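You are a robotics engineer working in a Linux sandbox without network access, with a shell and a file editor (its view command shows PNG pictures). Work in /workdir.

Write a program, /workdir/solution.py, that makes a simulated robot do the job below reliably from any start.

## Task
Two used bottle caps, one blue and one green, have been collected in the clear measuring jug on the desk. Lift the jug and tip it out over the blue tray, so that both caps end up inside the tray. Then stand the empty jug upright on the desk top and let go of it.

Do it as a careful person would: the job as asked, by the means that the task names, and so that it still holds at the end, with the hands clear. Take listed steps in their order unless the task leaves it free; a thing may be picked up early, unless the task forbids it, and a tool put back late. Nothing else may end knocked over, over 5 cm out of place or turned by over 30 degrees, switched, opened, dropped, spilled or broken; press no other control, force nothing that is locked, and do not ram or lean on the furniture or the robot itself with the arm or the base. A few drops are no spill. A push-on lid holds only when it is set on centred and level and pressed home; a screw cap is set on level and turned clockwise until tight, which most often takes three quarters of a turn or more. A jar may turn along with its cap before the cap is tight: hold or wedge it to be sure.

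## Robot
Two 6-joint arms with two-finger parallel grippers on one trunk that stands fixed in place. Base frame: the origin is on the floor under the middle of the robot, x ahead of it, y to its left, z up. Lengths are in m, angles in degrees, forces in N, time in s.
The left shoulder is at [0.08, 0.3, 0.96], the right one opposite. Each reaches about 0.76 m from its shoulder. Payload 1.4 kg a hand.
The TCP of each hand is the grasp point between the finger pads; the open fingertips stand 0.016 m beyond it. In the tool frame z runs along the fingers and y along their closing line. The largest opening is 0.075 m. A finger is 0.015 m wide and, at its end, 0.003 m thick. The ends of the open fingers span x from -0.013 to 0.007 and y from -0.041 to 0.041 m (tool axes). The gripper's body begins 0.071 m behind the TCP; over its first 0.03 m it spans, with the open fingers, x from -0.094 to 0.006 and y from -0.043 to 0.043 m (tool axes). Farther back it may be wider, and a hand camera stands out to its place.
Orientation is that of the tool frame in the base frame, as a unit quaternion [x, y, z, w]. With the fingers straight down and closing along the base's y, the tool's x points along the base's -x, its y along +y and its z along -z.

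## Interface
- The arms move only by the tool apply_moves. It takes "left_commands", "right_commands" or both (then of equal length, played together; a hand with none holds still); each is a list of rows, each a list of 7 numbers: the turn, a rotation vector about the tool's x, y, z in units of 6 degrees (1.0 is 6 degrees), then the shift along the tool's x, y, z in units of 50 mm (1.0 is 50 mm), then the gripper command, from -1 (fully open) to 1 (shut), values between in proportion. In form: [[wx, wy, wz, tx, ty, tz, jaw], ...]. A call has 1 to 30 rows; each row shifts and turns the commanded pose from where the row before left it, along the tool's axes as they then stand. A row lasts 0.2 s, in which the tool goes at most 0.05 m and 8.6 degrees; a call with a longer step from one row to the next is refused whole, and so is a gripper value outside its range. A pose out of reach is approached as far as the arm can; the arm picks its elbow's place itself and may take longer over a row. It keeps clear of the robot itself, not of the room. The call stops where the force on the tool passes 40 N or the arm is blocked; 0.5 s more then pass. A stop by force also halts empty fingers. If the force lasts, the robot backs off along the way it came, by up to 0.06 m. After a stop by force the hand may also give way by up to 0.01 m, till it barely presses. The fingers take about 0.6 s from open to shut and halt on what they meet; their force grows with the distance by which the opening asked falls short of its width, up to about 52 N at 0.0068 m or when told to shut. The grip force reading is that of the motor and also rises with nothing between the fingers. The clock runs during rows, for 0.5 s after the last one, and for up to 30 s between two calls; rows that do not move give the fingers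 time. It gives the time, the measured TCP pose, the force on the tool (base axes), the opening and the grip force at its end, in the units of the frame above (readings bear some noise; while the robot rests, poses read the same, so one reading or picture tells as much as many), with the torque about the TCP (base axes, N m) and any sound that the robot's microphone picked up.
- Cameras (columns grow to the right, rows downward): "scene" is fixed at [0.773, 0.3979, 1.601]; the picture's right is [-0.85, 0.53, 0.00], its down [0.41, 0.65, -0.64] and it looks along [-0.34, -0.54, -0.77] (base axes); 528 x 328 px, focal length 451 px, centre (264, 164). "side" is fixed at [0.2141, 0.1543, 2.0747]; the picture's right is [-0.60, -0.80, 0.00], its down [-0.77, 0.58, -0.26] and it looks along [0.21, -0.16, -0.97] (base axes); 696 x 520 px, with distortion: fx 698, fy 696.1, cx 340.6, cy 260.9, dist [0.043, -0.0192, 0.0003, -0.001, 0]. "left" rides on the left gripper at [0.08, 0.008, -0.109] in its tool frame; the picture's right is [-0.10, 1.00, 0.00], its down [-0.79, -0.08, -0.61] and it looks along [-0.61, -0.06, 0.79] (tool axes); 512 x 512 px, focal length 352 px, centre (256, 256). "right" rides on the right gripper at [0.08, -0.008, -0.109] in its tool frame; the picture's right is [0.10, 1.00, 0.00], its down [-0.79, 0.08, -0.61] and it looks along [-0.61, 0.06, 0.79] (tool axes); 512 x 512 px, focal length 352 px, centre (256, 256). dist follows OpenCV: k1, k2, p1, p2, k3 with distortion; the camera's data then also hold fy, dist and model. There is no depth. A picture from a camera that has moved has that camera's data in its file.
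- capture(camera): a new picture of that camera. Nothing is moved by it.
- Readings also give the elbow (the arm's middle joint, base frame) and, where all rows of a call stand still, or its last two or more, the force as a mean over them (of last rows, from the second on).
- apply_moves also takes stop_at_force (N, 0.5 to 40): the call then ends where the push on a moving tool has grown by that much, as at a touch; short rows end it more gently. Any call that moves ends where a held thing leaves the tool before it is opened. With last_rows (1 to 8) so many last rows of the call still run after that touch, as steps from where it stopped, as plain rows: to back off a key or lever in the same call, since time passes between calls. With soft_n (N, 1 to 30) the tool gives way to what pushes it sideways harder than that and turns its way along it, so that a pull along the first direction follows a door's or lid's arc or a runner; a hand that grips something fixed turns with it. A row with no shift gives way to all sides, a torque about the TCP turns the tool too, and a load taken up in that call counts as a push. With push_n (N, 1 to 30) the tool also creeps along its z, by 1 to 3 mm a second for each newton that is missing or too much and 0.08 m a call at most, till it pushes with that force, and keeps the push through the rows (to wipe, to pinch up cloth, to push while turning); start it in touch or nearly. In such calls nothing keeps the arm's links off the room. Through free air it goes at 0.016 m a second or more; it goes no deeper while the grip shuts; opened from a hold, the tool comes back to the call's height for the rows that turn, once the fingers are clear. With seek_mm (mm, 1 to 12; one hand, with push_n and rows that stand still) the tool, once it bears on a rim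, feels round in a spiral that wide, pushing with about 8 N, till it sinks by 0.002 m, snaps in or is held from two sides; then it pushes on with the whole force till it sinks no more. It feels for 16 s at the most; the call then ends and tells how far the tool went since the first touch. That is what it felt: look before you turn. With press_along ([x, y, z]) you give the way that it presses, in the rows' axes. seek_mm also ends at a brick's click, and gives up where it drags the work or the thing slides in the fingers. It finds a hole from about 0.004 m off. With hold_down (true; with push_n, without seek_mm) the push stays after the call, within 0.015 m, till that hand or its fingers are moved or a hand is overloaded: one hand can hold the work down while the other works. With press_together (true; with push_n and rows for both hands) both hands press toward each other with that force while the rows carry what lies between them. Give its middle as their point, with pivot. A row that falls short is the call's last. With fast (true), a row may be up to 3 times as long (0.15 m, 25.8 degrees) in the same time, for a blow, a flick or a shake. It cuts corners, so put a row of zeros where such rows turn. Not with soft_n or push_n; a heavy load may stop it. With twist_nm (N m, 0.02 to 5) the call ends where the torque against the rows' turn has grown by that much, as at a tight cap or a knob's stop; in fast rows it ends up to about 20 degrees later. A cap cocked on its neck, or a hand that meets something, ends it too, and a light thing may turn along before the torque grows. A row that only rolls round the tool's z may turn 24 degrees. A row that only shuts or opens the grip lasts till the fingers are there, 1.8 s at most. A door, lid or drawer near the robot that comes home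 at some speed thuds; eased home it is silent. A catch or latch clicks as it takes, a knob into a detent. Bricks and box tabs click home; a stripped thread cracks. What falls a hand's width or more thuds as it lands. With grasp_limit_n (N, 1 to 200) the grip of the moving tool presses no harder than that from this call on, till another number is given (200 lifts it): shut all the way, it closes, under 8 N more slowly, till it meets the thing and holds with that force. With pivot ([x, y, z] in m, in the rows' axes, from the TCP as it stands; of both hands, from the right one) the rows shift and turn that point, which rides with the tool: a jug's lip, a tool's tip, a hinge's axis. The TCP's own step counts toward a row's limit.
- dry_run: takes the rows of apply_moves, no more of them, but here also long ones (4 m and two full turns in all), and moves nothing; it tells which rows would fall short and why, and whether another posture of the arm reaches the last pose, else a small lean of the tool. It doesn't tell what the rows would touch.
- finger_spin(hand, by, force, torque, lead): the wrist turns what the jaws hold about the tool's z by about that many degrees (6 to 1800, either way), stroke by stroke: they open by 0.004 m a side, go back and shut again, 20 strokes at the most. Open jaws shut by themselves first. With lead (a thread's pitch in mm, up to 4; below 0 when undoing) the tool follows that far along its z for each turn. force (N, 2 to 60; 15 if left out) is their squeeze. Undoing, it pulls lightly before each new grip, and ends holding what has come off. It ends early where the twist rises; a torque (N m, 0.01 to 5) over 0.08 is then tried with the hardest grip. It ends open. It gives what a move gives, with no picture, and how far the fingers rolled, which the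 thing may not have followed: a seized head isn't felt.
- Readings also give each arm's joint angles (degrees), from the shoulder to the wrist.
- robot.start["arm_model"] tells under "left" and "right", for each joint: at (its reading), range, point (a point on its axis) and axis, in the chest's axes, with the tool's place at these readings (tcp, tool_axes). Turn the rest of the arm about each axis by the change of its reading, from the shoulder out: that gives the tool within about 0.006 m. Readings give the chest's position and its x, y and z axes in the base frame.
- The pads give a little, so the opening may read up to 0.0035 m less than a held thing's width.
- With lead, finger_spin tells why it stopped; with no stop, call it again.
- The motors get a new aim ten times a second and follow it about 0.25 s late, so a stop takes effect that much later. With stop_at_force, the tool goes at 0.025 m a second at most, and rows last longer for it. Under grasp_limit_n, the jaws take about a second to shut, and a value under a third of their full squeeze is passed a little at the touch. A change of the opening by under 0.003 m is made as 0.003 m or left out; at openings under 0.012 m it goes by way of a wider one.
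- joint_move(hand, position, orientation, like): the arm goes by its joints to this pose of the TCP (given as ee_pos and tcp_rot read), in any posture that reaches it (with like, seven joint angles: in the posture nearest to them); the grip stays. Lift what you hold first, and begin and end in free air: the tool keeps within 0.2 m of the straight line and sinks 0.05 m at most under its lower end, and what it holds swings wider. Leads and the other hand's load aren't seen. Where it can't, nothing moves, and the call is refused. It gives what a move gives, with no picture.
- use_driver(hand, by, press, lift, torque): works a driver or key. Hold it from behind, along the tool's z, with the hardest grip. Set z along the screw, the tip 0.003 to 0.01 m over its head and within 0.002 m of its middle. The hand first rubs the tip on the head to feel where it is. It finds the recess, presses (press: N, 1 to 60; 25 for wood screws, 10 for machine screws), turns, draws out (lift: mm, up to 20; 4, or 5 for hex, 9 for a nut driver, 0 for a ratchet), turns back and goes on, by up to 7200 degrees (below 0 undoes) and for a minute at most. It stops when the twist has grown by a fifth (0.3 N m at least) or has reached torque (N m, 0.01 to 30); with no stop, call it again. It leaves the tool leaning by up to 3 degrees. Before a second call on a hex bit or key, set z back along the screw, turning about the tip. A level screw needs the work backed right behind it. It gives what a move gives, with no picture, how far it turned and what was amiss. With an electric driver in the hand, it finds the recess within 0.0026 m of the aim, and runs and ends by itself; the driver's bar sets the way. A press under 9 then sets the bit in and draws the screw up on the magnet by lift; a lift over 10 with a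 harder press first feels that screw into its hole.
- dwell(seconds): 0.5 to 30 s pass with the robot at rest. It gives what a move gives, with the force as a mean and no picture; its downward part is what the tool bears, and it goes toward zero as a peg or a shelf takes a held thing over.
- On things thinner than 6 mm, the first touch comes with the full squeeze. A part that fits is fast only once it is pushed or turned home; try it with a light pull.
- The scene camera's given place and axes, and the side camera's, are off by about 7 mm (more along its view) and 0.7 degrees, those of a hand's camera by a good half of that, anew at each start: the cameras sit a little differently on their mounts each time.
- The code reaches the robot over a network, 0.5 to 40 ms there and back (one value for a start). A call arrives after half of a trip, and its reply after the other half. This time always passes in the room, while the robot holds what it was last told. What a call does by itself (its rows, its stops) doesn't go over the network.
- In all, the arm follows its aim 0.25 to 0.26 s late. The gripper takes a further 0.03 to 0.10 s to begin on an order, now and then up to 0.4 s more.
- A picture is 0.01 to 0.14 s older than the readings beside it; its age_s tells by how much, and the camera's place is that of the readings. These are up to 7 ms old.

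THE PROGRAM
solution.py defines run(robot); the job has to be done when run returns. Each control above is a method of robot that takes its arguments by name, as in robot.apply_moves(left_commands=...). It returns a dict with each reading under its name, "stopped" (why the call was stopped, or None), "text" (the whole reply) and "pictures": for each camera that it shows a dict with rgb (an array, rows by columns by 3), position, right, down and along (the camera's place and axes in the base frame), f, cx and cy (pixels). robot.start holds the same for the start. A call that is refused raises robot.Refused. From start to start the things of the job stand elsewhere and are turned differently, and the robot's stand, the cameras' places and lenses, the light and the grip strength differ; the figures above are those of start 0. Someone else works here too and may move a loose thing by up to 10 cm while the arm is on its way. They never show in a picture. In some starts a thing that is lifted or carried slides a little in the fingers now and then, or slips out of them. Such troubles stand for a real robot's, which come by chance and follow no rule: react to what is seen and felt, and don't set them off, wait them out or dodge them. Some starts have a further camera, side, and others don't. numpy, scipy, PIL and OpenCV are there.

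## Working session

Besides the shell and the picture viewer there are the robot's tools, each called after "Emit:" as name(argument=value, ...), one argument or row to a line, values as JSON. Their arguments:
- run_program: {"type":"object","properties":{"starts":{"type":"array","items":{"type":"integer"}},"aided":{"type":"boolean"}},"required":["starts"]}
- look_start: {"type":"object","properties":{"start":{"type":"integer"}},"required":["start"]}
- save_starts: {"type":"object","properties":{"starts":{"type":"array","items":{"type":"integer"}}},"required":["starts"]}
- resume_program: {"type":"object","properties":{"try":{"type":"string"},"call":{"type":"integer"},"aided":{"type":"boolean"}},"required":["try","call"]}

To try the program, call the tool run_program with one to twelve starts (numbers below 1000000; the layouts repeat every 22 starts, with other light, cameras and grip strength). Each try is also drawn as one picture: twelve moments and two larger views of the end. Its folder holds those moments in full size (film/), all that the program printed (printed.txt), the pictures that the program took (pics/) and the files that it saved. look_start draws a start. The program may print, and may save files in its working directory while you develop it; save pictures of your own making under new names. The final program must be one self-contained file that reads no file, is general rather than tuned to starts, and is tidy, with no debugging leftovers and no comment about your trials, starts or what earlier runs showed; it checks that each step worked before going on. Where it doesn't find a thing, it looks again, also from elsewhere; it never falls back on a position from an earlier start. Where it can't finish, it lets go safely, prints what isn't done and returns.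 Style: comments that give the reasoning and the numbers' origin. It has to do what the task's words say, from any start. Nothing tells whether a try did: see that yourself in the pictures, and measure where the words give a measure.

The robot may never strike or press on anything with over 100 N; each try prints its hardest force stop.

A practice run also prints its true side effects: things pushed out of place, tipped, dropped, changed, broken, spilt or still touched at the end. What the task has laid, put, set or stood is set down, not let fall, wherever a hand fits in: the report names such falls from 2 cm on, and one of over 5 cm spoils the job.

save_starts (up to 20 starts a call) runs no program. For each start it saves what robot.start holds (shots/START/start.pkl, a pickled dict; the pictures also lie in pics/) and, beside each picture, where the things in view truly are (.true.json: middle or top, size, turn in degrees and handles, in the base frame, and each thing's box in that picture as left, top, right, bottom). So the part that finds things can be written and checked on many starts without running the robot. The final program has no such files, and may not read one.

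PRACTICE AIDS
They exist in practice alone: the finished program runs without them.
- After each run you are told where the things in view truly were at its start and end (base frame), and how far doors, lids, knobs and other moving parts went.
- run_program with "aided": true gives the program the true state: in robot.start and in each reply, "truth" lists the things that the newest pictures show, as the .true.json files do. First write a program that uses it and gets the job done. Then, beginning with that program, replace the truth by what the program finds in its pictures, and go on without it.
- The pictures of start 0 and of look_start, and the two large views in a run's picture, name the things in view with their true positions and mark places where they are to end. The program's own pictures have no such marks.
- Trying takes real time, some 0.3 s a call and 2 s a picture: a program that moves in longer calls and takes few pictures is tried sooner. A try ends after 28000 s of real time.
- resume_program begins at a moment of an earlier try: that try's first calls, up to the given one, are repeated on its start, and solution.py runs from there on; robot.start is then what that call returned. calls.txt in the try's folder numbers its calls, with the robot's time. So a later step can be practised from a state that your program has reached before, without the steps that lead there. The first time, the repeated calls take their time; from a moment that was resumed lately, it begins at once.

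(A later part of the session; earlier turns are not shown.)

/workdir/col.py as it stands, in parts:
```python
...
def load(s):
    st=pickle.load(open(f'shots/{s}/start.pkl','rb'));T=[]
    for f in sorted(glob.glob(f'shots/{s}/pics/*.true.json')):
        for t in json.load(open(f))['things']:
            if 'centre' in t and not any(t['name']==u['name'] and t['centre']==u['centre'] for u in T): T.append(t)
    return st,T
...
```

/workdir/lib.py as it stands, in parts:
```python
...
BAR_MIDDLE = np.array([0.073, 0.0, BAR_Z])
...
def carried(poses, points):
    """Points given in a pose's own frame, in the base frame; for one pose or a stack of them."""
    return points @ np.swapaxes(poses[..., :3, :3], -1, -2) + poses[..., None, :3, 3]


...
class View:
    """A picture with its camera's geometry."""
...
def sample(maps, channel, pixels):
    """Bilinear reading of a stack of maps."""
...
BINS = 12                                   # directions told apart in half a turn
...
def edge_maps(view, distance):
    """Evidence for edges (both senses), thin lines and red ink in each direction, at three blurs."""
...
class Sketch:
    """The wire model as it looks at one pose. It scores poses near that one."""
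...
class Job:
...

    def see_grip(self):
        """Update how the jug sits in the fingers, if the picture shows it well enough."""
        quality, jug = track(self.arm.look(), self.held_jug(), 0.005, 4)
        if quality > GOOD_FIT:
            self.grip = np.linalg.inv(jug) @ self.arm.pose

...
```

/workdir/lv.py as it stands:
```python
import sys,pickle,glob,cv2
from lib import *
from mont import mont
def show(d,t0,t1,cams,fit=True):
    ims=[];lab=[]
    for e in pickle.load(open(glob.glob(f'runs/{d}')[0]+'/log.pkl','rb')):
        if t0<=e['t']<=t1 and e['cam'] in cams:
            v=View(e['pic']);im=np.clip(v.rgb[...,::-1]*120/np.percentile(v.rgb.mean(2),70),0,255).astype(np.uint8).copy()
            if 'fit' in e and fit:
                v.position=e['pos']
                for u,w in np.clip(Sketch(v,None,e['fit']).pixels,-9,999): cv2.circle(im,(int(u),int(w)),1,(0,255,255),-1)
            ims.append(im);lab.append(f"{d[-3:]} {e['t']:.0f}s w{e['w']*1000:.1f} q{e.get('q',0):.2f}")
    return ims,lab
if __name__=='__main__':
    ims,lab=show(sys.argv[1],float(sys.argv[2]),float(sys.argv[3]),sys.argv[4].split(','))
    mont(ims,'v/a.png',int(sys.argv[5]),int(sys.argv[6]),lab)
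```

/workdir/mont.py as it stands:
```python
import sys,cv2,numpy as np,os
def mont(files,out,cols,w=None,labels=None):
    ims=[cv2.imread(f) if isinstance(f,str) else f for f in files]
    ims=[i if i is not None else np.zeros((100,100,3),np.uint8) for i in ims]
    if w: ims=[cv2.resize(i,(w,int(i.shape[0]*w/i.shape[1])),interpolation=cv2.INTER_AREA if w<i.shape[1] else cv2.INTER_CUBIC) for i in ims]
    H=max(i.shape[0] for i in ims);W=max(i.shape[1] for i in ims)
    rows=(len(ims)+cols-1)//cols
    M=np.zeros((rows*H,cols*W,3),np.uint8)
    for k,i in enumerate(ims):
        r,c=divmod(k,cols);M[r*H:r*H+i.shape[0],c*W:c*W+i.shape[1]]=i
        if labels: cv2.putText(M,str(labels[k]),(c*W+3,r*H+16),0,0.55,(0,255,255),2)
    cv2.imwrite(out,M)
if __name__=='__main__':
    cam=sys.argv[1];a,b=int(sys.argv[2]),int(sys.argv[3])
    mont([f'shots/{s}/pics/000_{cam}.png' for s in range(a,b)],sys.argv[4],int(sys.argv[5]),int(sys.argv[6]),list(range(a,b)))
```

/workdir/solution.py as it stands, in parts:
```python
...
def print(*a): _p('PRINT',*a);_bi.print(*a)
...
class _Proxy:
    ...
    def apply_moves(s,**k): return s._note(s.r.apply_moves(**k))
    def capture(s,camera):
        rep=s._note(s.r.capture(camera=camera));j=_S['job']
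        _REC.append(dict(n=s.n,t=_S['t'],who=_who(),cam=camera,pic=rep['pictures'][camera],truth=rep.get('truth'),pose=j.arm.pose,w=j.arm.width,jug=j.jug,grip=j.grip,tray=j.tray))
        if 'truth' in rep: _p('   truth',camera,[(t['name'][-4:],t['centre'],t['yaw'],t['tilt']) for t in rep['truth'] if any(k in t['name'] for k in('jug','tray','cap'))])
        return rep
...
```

View /workdir/v/a.png

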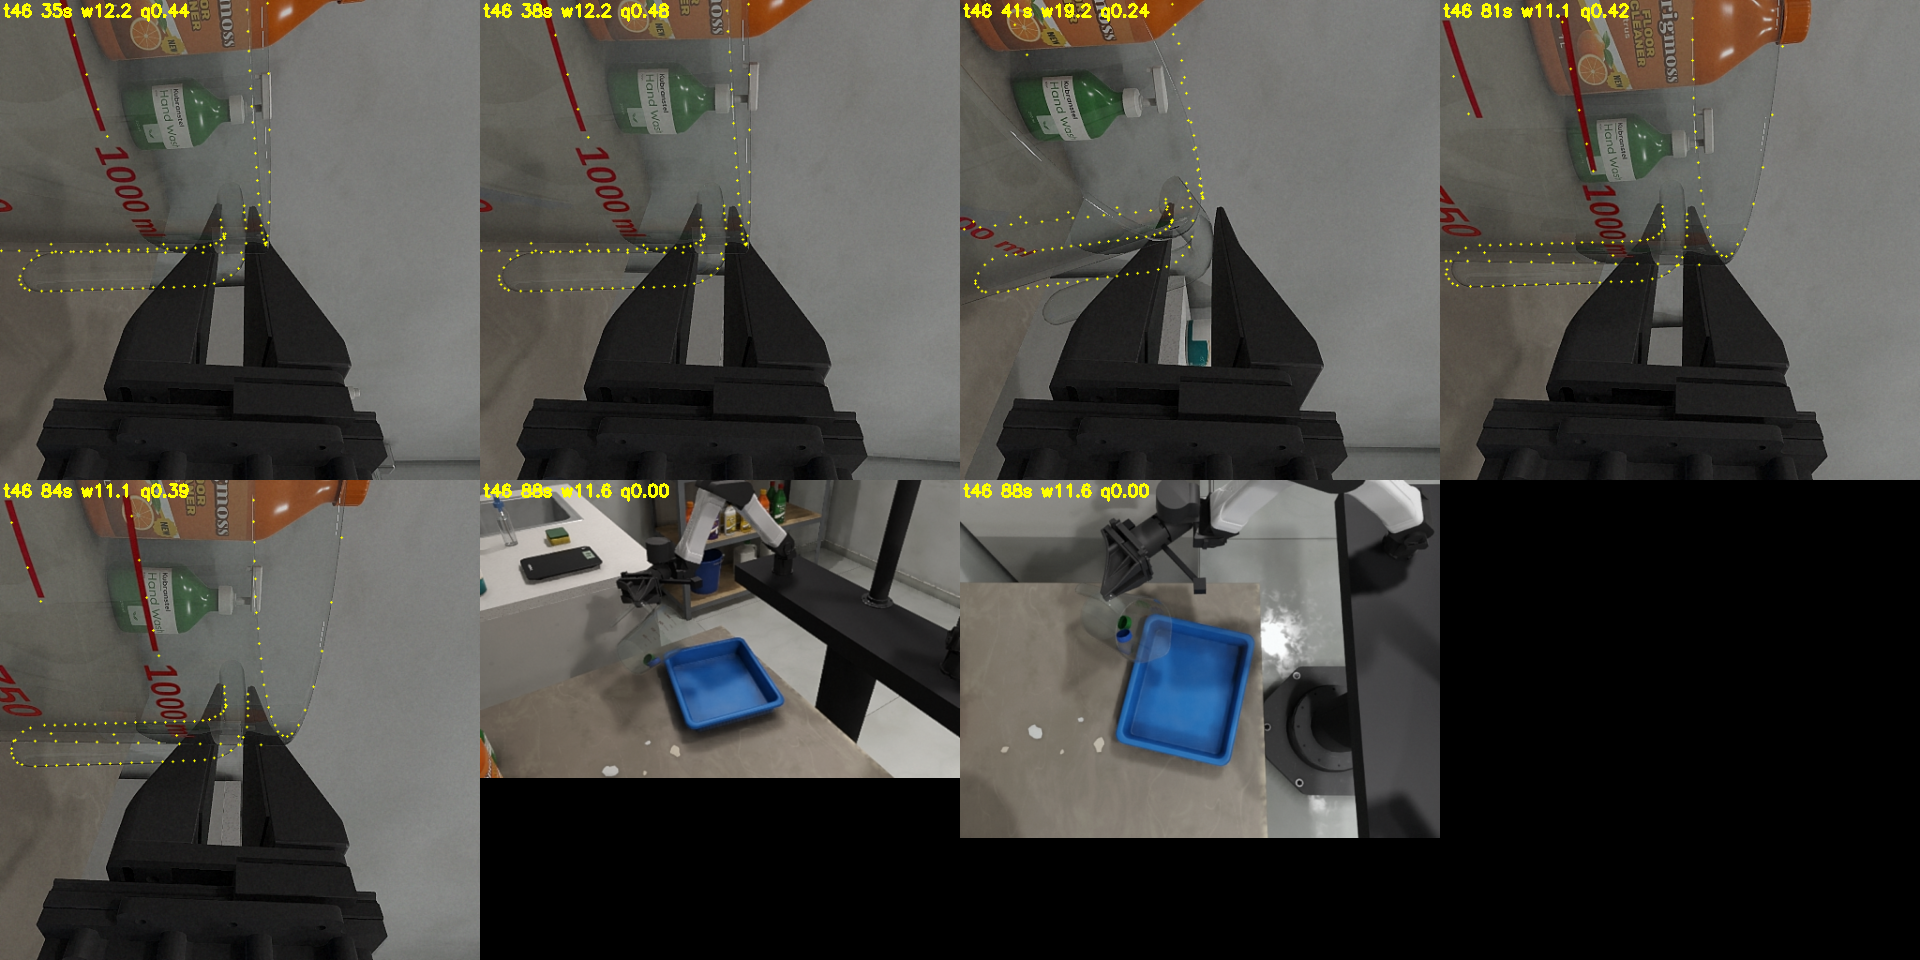

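```bash
cd /workdir && ls runs/014_start46 runs/014_start46/film | head -40; sed -n 18,26p runs/014_start46/calls.txt; cat runs/014_start46/pics/$(ls runs/014_start46/pics | grep json | sed -n 12p) | head -c 600; cat runs/014_start46/printed.txt
```

```text
runs/014_start46:
calls.txt
film
film.png
log.pkl
pics
printed.txt
solution.py
trace.txt

runs/014_start46/film:
00_0s.png
01_14s.png
02_29s.png
03_47s.png
04_55s.png
05_70s.png
06_81s.png
07_89s.png
08_103s.png
09_148s.png
10_170s.png
11_172s.png
18 32.1 s apply_moves
19 32.1 s capture
20 35.1 s apply_moves
21 35.1 s capture
22 37.9 s apply_moves
23 37.9 s capture
24 40.9 s apply_moves
25 40.9 s capture
26 43.7 s apply_moves
{"position": [0.5841, 0.077, 0.8976], "right": [0.0071, -0.0134, 0.9999], "down": [-0.7058, -0.7084, -0.0045], "along": [0.7085, -0.7057, -0.0145], "f": 352.1, "cx": 256.0, "cy": 256.0, "age_s": 0.03}Setback: the hold on the handle is not firm (opening 19.2 mm).
Setback: the arm was stopped: stopped in row 11 (right hand): the held thing left the tool; the commanded pose is now the measured one.
Setback: the jug is not to be seen standing on the desk.
Done: both caps are in the tray and the empty jug stands on the desk.
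```

```bash
cd /workdir && cat > e1.py <<'E'
import numpy as np
from scipy.spatial.transform import Rotation
def run(robot):
    r=robot.start
    def show(tag,r):
        j=[t for t in robot.capture(camera='side')['truth'] if 'jug' in t['name']]
        print(tag,r['t'],r['right_ee_pos'][2],'w',r['right_grip_width'],'F',r['right_gripper_force'],r['right_wrist_force'],r['right_wrist_torque'],j and (j[0]['tilt'],j[0]['foot_top_z'][0]))
    R=Rotation.from_quat(r['right_tcp_rot']).as_matrix() if 'right_tcp_rot' in r else None
    if R is None:
        r=robot.dwell(seconds=.5);R=Rotation.from_quat(r['right_tcp_rot']).as_matrix()
    show('start',r)
    up=list(R.T@[0,0,1.])
    for k in range(8):
        r=robot.apply_moves(right_commands=[[0,0,0]+[u*.1 for u in up]+[1]]*2);show(k,r)
    for k in range(3):
        r=robot.dwell(seconds=2);show('dwell',r)
E
cp e1.py solution.py
```

```text
(no output)
```

Emit:
resume_program(
  try="runs/014_start46",
  call=22,
  aided=true,
)

```text
start 46: the program ran to its end; ended at 54 s after 23 calls; force stops 0; side effects: jug is still touched; picture: runs/015_start46/film.png
truly, at the start (base frame, m): measuring jug middle [0.721, 0.036, 0.833], turned -90.0 degrees; plastic tray middle [0.482, -0.022, 0.782], turned 77.0 degrees; used bottle cap middle [0.74, 0.03, 0.77], turned -90.0 degrees; used bottle cap middle [0.7, 0.07, 0.771], turned -90.0 degrees; plaster flake middle [0.659, 0.088, 0.761], turned -90.0 degrees; plaster flake middle [0.698, 0.038, 0.76], turned -13.0 degrees; kitchen scale middle [0.69, -0.62, 0.919], turned -90.0 degrees
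truly, at the end (base frame, m): measuring jug middle [0.706, 0.006, 0.896], turned -81.0 degrees; plastic tray middle [0.482, -0.022, 0.782], turned 77.0 degrees; used bottle cap middle [0.712, 0.013, 0.82], turned -117.0 degrees; used bottle cap middle [0.682, 0.013, 0.823], turned -60.0 degrees; plaster flake middle [0.787, 0.063, 0.761], turned 141.0 degrees; plaster flake middle [0.659, 0.088, 0.761], turned -90.0 degrees; plaster flake middle [0.732, 0.103, 0.761], turned 64.0 degrees; plaster flake middle [0.845, 0.097, 0.761], turned -142.0 degrees; hand soap bottle pump middle [1.0, -0.075, 0.918], slid to -0.0 (shut 0.0, open 0.013); cleaner bottle middle [0.99, 0.03, 0.884], turned -90.0 degrees; hand soap bottle middle [1.0, -0.085, 0.828], turned -90.0 degrees
truly, parts that move: hand soap bottle pump slides from 0 (shut) to 13 (open) mm: -0 at the start, -0 to -0 on the way, -0 at the end
start 37.9 0.8997 w 0.0122 F 50.0 [1.7, 0.6, -3.8] [0.04, -0.06, 0.07] (5, 0.757)
0 38.9 0.9114 w 0.0122 F 50.9 [4.9, 3.2, -5.0] [0.0, -0.09, 0.05] (5, 0.769)
1 39.9 0.9206 w 0.0122 F 50.4 [7.6, 4.2, -4.5] [-0.01, -0.08, 0.05] (5, 0.778)
2 40.9 0.9291 w 0.0122 F 49.8 [0.7, -0.3, -3.9] [0.02, -0.15, 0.07] (5, 0.786)
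3 41.9 0.9414 w 0.0122 F 50.4 [7.5, 2.8, -4.6] [0.0, -0.08, 0.03] (5, 0.799)
4 42.9 0.9504 w 0.0122 F 50.3 [1.8, 1.2, -3.7] [0.0, -0.14, 0.01] (5, 0.808)
5 43.9 0.9581 w 0.0122 F 50.1 [4.9, 4.1, -4.5] [0.02, -0.08, 0.07] (5, 0.814)
6 44.9 0.9701 w 0.0194 F 1.2 [4.6, 1.2, -2.8] [0.07, -0.11, 0.08] (33, 0.772)
7 45.9 0.978 w 0.0138 F 50.3 [1.7, 0.7, -3.5] [0.0, -0.1, 0.01] (29, 0.783)
dwell 48.5 0.9783 w 0.0138 F 50.0 [1.9, -0.1, -3.5] [-0.02, -0.07, -0.03] (29, 0.783)
dwell 51.1 0.9783 w 0.0138 F 49.8 [1.8, 0.8, -2.5] [0.0, -0.11, 0.0] (29, 0.784)
dwell 53.7 0.9786 w 0.0138 F 49.8 [2.1, 1.5, -2.6] [-0.02, -0.09, 0.0] (29, 0.784)
```

Emit:
resume_program(
  try="runs/014_start50",
  call=20,
  aided=true,
)

```text
start 50: the program ran to its end; ended at 52 s after 23 calls; force stops 0; side effects: jug is still touched; picture: runs/016_start50/film.png
truly, at the start (base frame, m): measuring jug middle [0.721, -0.014, 0.833], turned -90.0 degrees; plastic tray middle [0.458, 0.065, 0.782], turned 94.0 degrees; used bottle cap middle [0.74, -0.02, 0.77], turned -90.0 degrees; used bottle cap middle [0.7, 0.02, 0.771], turned -90.0 degrees; plaster flake middle [0.659, 0.038, 0.761], turned -90.0 degrees; desk bin pedal middle [0.749, 0.52, 0.789], turned to -0.0 degrees (shut 0.0, open 10.0)
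truly, at the end (base frame, m): measuring jug middle [0.715, -0.021, 0.989], turned -88.0 degrees; plastic tray middle [0.458, 0.065, 0.782], turned 94.0 degrees; used bottle cap middle [0.734, -0.025, 0.926], turned -88.0 degrees; used bottle cap middle [0.691, 0.014, 0.928], turned -88.0 degrees; plaster flake middle [0.787, 0.013, 0.761], turned 141.0 degrees; plaster flake middle [0.659, 0.038, 0.761], turned -90.0 degrees; hand soap bottle pump middle [1.0, -0.125, 0.918], slid to -0.0 (shut 0.0, open 0.013); cleaner bottle middle [0.99, -0.02, 0.884], turned -90.0 degrees; plaster flake middle [0.845, 0.047, 0.761], turned -142.0 degrees; hand soap bottle middle [1.0, -0.135, 0.828], turned -90.0 degrees
truly, parts that move: desk bin pedal turns from 0 (shut) to 10 (open) degrees: -0 at the start, -0 to -0 on the way, -0 at the end; hand soap bottle pump slides from 0 (shut) to 13 (open) mm: -0 at the start, -0 to -0 on the way, -0 at the end
start 36.0 0.9843 w 0.0122 F 51.0 [3.8, 0.3, -6.4] [-0.13, -0.06, 0.03] (2, 0.833)
0 37.0 1.0009 w 0.0122 F 51.4 [0.3, 0.5, -4.2] [-0.11, -0.11, -0.01] (2, 0.85)
1 38.0 1.0102 w 0.0122 F 51.2 [5.3, 1.1, -4.3] [-0.14, -0.03, 0.04] (1, 0.86)
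2 39.0 1.0237 w 0.0119 F 51.3 [5.4, 2.6, -4.0] [-0.13, -0.08, 0.03] (1, 0.874)
3 39.9 1.0303 w 0.0119 F 51.5 [5.6, 1.8, -3.5] [-0.11, -0.05, -0.03] (1, 0.88)
4 40.9 1.0401 w 0.0119 F 51.0 [8.1, 3.0, -4.9] [-0.08, -0.07, 0.0] (2, 0.889)
5 41.9 1.0478 w 0.0119 F 50.8 [3.7, 1.7, -4.0] [-0.08, -0.07, 0.04] (2, 0.897)
6 42.9 1.056 w 0.0119 F 51.1 [1.3, -0.2, -3.9] [-0.12, -0.04, 0.02] (2, 0.905)
7 43.8 1.0639 w 0.0119 F 51.1 [0.2, 0.2, -3.7] [-0.09, -0.06, 0.01] (2, 0.913)
dwell 46.4 1.0643 w 0.0119 F 50.8 [-0.1, -0.4, -3.8] [-0.11, -0.11, 0.03] (2, 0.913)
dwell 48.9 1.065 w 0.0119 F 50.9 [0.6, -0.5, -3.6] [-0.09, -0.06, 0.02] (2, 0.914)
dwell 51.5 1.0655 w 0.0119 F 51.0 [-0.2, -0.3, -3.5] [-0.14, -0.05, 0.04] (2, 0.914)
```

```bash
cd /workdir
cat > iq.py <<'E'
from lib import *
import pickle,glob
np.set_printoptions(precision=2,suppress=True,linewidth=200)
def parts(v,M,T):
    out=[]
    b=Sketch(v,M,T,[body_lines]);h=Sketch(v,M,T,[handle_lines]);ink=(h.channel>=3*BINS)&(h.weight>0)
    for s,k in((b,b.weight>0),(h,h.channel<2*BINS),(h,ink)):
        e=sample(M[0],s.channel,s.pixels)[k];out.append(f"{e.sum()/max(1,np.count_nonzero(e)):.2f}/{np.count_nonzero(e)}")
    return ' '.join(out)
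if __name__=='__main__':
  for d in sorted(glob.glob('runs/014*')):
    o=[]
    for e in pickle.load(open(d+'/log.pkl','rb')):
        if 'see_grip' in e['who']:
            v=View(e['pic']);v.position=e['pos'];T=e['fit'];M=edge_maps(v,np.linalg.norm(carried(T,BAR_MIDDLE/2)-v.position));o.append(parts(v,M,T))
    print(d[-2:],' | '.join(o))
E
python3 iq.py; python3 - <<'E'
from lv import *
A=[];B=[]
for s,t0,t1 in((45,25,70),(47,50,60),(55,50,60),(48,50,60),(49,30,38)):
    a,b=show(f'014_start{s}',t0,t1,['right']);k=[i for i,l in enumerate(b) if float(l.split('w')[1].split()[0])<20];A+=[a[i] for i in k];B+=[b[i] for i in k]
mont(A[:8],'v/a.png',4,480,B)
E
```

```text
44 0.70/34 0.49/46 0.95/3 | 0.69/34 0.48/44 0.95/3 | 0.77/36 0.34/45 0.95/3
45 0.72/37 0.22/48 0.94/3 | 0.65/36 0.23/48 0.92/3 | 0.73/37 0.28/51 0.92/3
46 0.73/40 0.40/47 0.94/3 | 0.75/39 0.45/47 0.93/3 | 0.24/45 0.25/49 0.85/1 | 0.73/38 0.39/55 0.72/5 | 0.73/40 0.33/54 0.93/6
47 0.84/35 0.51/42 0.96/4 | 0.84/36 0.51/41 0.95/3 | 0.50/34 0.52/57 0.20/4
48 0.83/36 0.38/43 0.95/3 | 0.77/35 0.47/46 0.94/3 | 0.84/34 0.29/48 0.96/3
49 0.74/36 0.36/45 0.91/2 | 0.77/36 0.31/47 0.94/2 | 0.76/36 0.42/45 0.93/2
50 0.84/43 0.32/51 0.95/6 | 0.79/42 0.28/51 0.95/6 | 0.75/39 0.33/55 0.78/10
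51 0.86/36 0.60/45 0.93/2 | 0.85/37 0.60/43 0.95/2 | 0.78/39 0.41/46 0.95/2
52 0.68/30 0.51/46 0.93/4 | 0.70/30 0.53/46 0.92/4 | 0.67/31 0.59/48 -0.00/1
53 0.74/37 0.51/38 0.93/2 | 0.79/37 0.46/41 0.92/2 | 0.71/37 0.32/41 0.93/2
54 0.86/37 0.36/47 0.96/4 | 0.79/36 0.39/48 0.92/4 | 0.76/32 0.43/55 0.69/8
55 0.68/34 0.41/45 0.92/3 | 0.76/34 0.36/44 0.93/3 | 0.71/44 0.30/46 0.28/2
```

View /workdir/v/a.png

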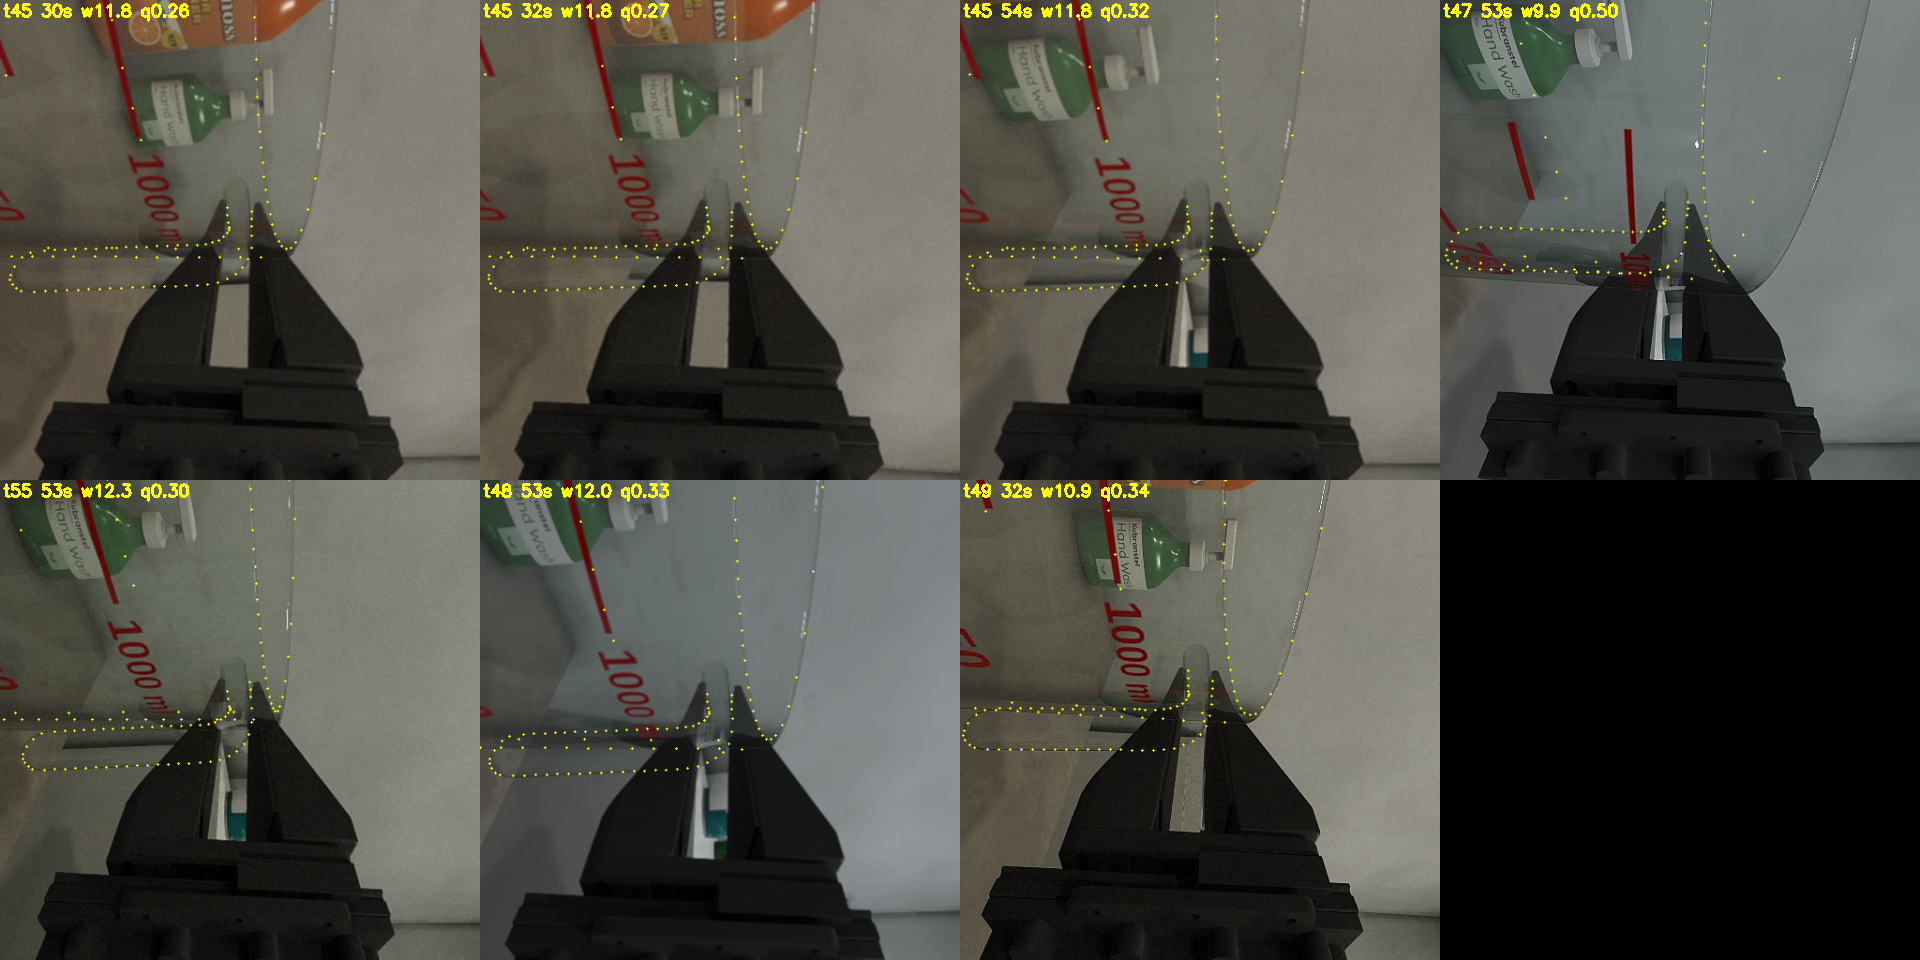

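```bash
cd /workdir && ls && cat mkf.sh && cat p1_geo.py p2_arm.py
```

```text
__pycache__
ba.py
ba0.py
base.py
bl.py
col.py
crop.py
ct.py
dev.py
e1.py
ft.py
ft2.py
geo.py
hd.py
ih.py
iq.py
kin.py
lg.py
lib.py
lst.py
lv.py
mk.sh
mkf.sh
mont.py
nv.py
p1_geo.py
p2_arm.py
p3_vis.py
p4_job.py
pb.py
pics
po.py
po2.py
runs
shape.json
shots
show.py
sm.py
solution.py
start0
sv.py
t1.py
t2.py
t3.py
t4.py
t5.py
t6.py
t7.py
t8.py
tl.py
tv.py
v
vis.py
vis_old.py
#!/bin/bash
cat p1_geo.py p2_arm.py p3_vis.py p4_job.py > lib.py
if [ "$1" = final ]; then cp lib.py solution.py; else cat lib.py dev.py $1 > solution.py; fi
python3 -m py_compile solution.py
"""Tip two bottle caps out of a clear measuring jug into a blue tray, then stand the jug on the desk.

The fixed cameras find the tray and the caps by colour. The jug is nearly invisible, so a wire model
of it is fitted to the faint edges in the hand camera's pictures, again and again as the hand comes
nearer. The fingers take the handle's top bar from the side, one above and one below it: the jug
then hangs on the lower finger as on a hook, and pouring is a plain roll of the wrist.

Lengths are in metres and angles in degrees. A pose is a 4 x 4 matrix in the base frame.
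"""
import cv2
import numpy as np
from scipy.spatial.transform import Rotation

DESK_Z = 0.76                               # measured height of the desk top
TRAY_SIZE = np.array([0.270, 0.228])        # measured over the rim
TRAY_RIM_Z = DESK_Z + 0.045
CAP_RADIUS, CAP_HEIGHT = 0.015, 0.012

# The jug, as measured in close pictures. Its frame stands in the middle of its foot, with x toward
# the handle and z up. The handle is a top bar, a bend and an upright that ends free.
JUG_HEIGHT, FOOT_RADIUS, RIM_RADIUS, WALL = 0.145, 0.0503, 0.060, 0.002
SPOUT_REACH = 0.0725
BAR_Z, BEND_RADIUS = 0.1353, 0.0183
UPRIGHT_X, UPRIGHT_END_Z = (0.0936, 0.0962), 0.0408     # x at the lower end and at the bend
BAR_THICK, BAR_WIDE = 0.0095, 0.0208
TICK_Z = (0.0215, 0.0376, 0.0534, 0.0684, 0.0826, 0.0966, 0.1101, 0.1231)   # the red scale
TICK_FROM, TICK_TO = -114.0, (-101.0, -93.3)            # bearing from the handle; short, long ticks
BAR_MIDDLE = np.array([0.073, 0.0, BAR_Z])


class Setback(Exception):
    """A step did not work. The hand lets go safely and the job goes on from a fresh look."""


# ---------------------------------------------------------------------------------------- geometry

def unit(v):
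    return v / np.maximum(np.linalg.norm(v, axis=-1, keepdims=True), 1e-9)


def shift(x=0.0, y=0.0, z=0.0):
    pose = np.eye(4)
    pose[:3, 3] = x, y, z
    return pose


def turn(axis, degrees):
    pose = np.eye(4)
    pose[:3, :3] = Rotation.from_euler(axis, degrees, degrees=True).as_matrix()
    return pose


def pointing(heading, pitch, roll):
    """A tool whose fingers point along the heading and dip below the level by pitch."""
    return turn('z', heading) @ turn('y', 90 + pitch) @ turn('z', roll)


def bearing(v):
    return np.degrees(np.arctan2(v[1], v[0]))


def carried(poses, points):
    """Points given in a pose's own frame, in the base frame; for one pose or a stack of them."""
    return points @ np.swapaxes(poses[..., :3, :3], -1, -2) + poses[..., None, :3, 3]


def nudged(poses, moves, pivot):
    """Poses turned about a pivot by moves[..., 3:] (rotation vectors), then shifted by moves[..., :3]."""
    change = np.tile(np.eye(4), moves.shape[:-1] + (1, 1))
    change[..., :3, :3] = Rotation.from_rotvec(moves[..., 3:]).as_matrix()
    change[..., :3, 3] = pivot - change[..., :3, :3] @ pivot + moves[..., :3]
    return change @ poses


def between(a, b):
    """The turn (rotation vector in degrees) and the shift from pose a to pose b, in a's axes."""
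    step = np.linalg.inv(a) @ b
    return np.degrees(Rotation.from_matrix(step[:3, :3]).as_rotvec()), step[:3, 3]


def steps(a, b, metres, degrees):
    """Evenly spaced poses from a (left out) to b, no farther apart than the given limits."""
    spin, move = between(a, b)
    count = int(np.ceil(max(np.linalg.norm(move) / metres, np.linalg.norm(spin) / degrees, 1)))
    return [a @ nudged(np.eye(4), np.r_[move, np.radians(spin)] * k / count, np.zeros(3))
            for k in range(1, count + 1)]


def lean(pose):
    return np.degrees(np.arccos(min(1.0, pose[2, 2])))


# --------------------------------------------------------------------------------------------- arms

OPEN, SHUT = 0.075, 0.0                     # openings of the gripper
JOINTS = [0, 1, 3, 4, 5, 6]                 # of the seven angles that are read, the third is fixed
# Friction holds each joint this far behind its aim, on the side it came from (measured by moving
# the joints to and fro). At the fingertips that makes up to 15 mm, far more than the handle allows.
PLAY = np.array([0.2, 0.87, 0.42, 0.48, 0.3, 0.3])


class Linkage:
    """Closed-form kinematics of one arm: a swivel, three pitch joints in a plane, a yaw and a roll."""

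    def __init__(self, start, side):
        model = start['arm_model'][side]
        chest = shift(*start['chest position'])
        chest[:3, :3] = np.array(start['chest axes']).T
        points = carried(chest, np.array(model['point'])[JOINTS])
        axes = np.array(model['axis'])[JOINTS] @ chest[:3, :3].T
        tool = shift(*model['tcp'])
        tool[:3, :3] = np.array(model['tool_axes']).T
        tool = chest @ tool
        wrist = points[5] + axes[5] * ((points[4] - points[5]) @ axes[5])
        self.shoulder = np.r_[points[0][:2], points[1][2]]
        self.offset = np.linalg.norm(points[1] - self.shoulder)
        self.links = np.linalg.norm(np.diff([points[1], points[2], points[3], wrist], axis=0), axis=1)
        self.hand = tool[:3, :3].T @ (tool[:3, 3] - wrist)
        # The model gives each range about the joint's own reading; carry it over to these angles.
        angles = self.solve(tool)[0]
        across = turn('z', angles[0])[:3, 1]
        senses = [[0, 0, 1], across, across, across, np.cross(tool[:3, 2], across), tool[:3, 2]]
        signs = np.sign((axes * np.array(senses)).sum(1))
        room = np.array(model['range'])[JOINTS] - np.array(model['at'])[JOINTS, None]
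        self.low, self.high = np.sort(angles[:, None] + signs[:, None] * room).T
        self.low[2] = max(self.low[2], 2.0)                         # the elbow stays on its own side

    def solve(self, pose):
        """The joint angles for a tool pose, and how much farther the arm could stretch."""
        wrist = pose[:3, 3] - pose[:3, :3] @ self.hand - self.shoulder
        swivel = bearing(wrist)
        out, across = turn('z', swivel)[:3, :2].T
        fingers = pose[:3, 2]
        dip = np.arctan2(-fingers[2], fingers @ out)
        yaw = np.arcsin(np.clip(fingers @ across, -1, 1))
        under = -out * np.sin(dip) - [0, 0, np.cos(dip)]
        roll = np.arctan2(-pose[:3, 1] @ under, pose[:3, 0] @ under)
        upper, fore, last = self.links
        ahead, above = wrist @ out - self.offset - last * np.cos(dip), wrist[2] + last * np.sin(dip)
        span = np.hypot(ahead, above)
        bend = np.arccos(np.clip((span ** 2 - upper ** 2 - fore ** 2) / (2 * upper * fore), -1, 1))
        lift = -np.arctan2(above, ahead) - np.arctan2(fore * np.sin(bend), upper + fore * np.cos(bend))
        return np.r_[swivel, np.degrees([lift, bend, dip - lift - bend, yaw, roll])], upper + fore - span

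    def tool(self, angles):
        dips = np.cumsum(angles[1:4])
        ahead = self.offset + np.cos(np.radians(dips)) @ self.links
        above = -np.sin(np.radians(dips)) @ self.links
        return (shift(*self.shoulder) @ turn('z', angles[0]) @ shift(ahead, 0, above) @ turn('y', dips[2])
                @ pointing(angles[4], 0, angles[5]) @ shift(*self.hand))

    def margin(self, *poses):
        """Degrees to the nearest joint limit over these poses; 10 mm of spare reach count as 3."""
        return min(min(*(angles - self.low), *(self.high - angles), 300 * spare)
                   for angles, spare in map(self.solve, poses))


class Arm(Linkage):
    """Moves one arm so that it arrives where it is asked to, in spite of its soft joints."""

    def __init__(self, robot, side):
        super().__init__(robot.start, side)
        self.robot, self.side = robot, side
        self.read(robot.start)
        self.opening = OPEN
        self.aim = self.angles              # what the motors have been told
        self.sag = np.zeros(6)              # the steady part of their error, such as a load causes
        self.mount_votes = np.zeros(len(MOUNT_OFFSETS))

    def read(self, reply):
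        self.pose = shift(*reply[f'{self.side}_ee_pos'])
        self.pose[:3, :3] = Rotation.from_quat(reply[f'{self.side}_tcp_rot']).as_matrix()
        self.angles = self.solve(self.pose)[0]
        self.width = reply[f'{self.side}_grip_width']

    def send(self, rows):
        jaw = 1 - 2 * self.opening / OPEN
        for first in range(0, len(rows), 30):
            commands = [[*map(float, row), jaw] for row in rows[first:first + 30]]
            reply = self.robot.apply_moves(**{f'{self.side}_commands': commands})
            self.read(reply)
            if reply['stopped']:
                self.aim, self.sag = self.angles, np.zeros(6)       # a stop drops the old command
                raise Setback(f"the arm was stopped: {reply['stopped']}")

    def move(self, *goals, step=0.03, degrees=7.0, free=True):
        """Go through the goals, by step and degrees a row. Each joint's aim leads by its play.

        In free air what is left of the error teaches the sag; against the desk it must not.
        """
        way = []
        for a, b in zip((self.pose,) + goals, goals):
            *passed, last = steps(a, b, step, degrees)
            way += [pose for pose in passed if self.margin(pose) > 0] + [last]
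        rows, angles = [], self.angles
        lead = np.clip(self.aim - angles - self.sag, -PLAY, PLAY)
        for pose in way:
            # Aims stay inside the joint ranges: beyond them the robot would alter its command unsaid.
            before, angles = angles, np.clip(self.solve(pose)[0], self.low + 1, self.high - 1)
            lead = np.clip(lead + 10 * (angles - before), -PLAY, PLAY)
            aim = np.clip(angles + lead + self.sag, self.low + 0.5, self.high - 0.5)
            # Rows are split in joint space, to stay under their limits of 0.05 m and 8.6 degrees.
            count = len(steps(self.tool(self.aim), self.tool(aim), 0.04, 7.5))
            told = [self.tool(q) for q in np.linspace(self.aim, aim, count + 1)]
            for a, b in zip(told, told[1:]):
                parts = len(steps(a, b, 0.048, 8.4))
                spin, move = between(a, b)
                rows += [np.r_[spin / 6, move / 0.05] / parts] * parts
            self.aim = aim
        self.send(rows)
        if free:
            # An error beyond the play is certainly sag; one within it may be chance, so take half.
            error = self.aim - self.angles - self.sag
            within = np.clip(error, -PLAY, PLAY)
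            self.sag = self.sag + error - within + 0.5 * (within - lead)

    def grip(self, opening):
        self.opening = opening
        self.wait(0.6)

    def wait(self, seconds):
        self.send([np.zeros(6)] * round(seconds / 0.2))

    def look(self):
        """A picture of the hand's camera, with its place corrected by where the fingers show in it."""
        view = View(self.robot.capture(camera=self.side)['pictures'][self.side])
        if self.opening == OPEN:
            self.mount_votes += mount_votes(view, self.pose, self.width)
        if self.mount_votes.any():
            view.position += MOUNT_OFFSETS[self.mount_votes.argmax()] @ view.axes
        return view
```

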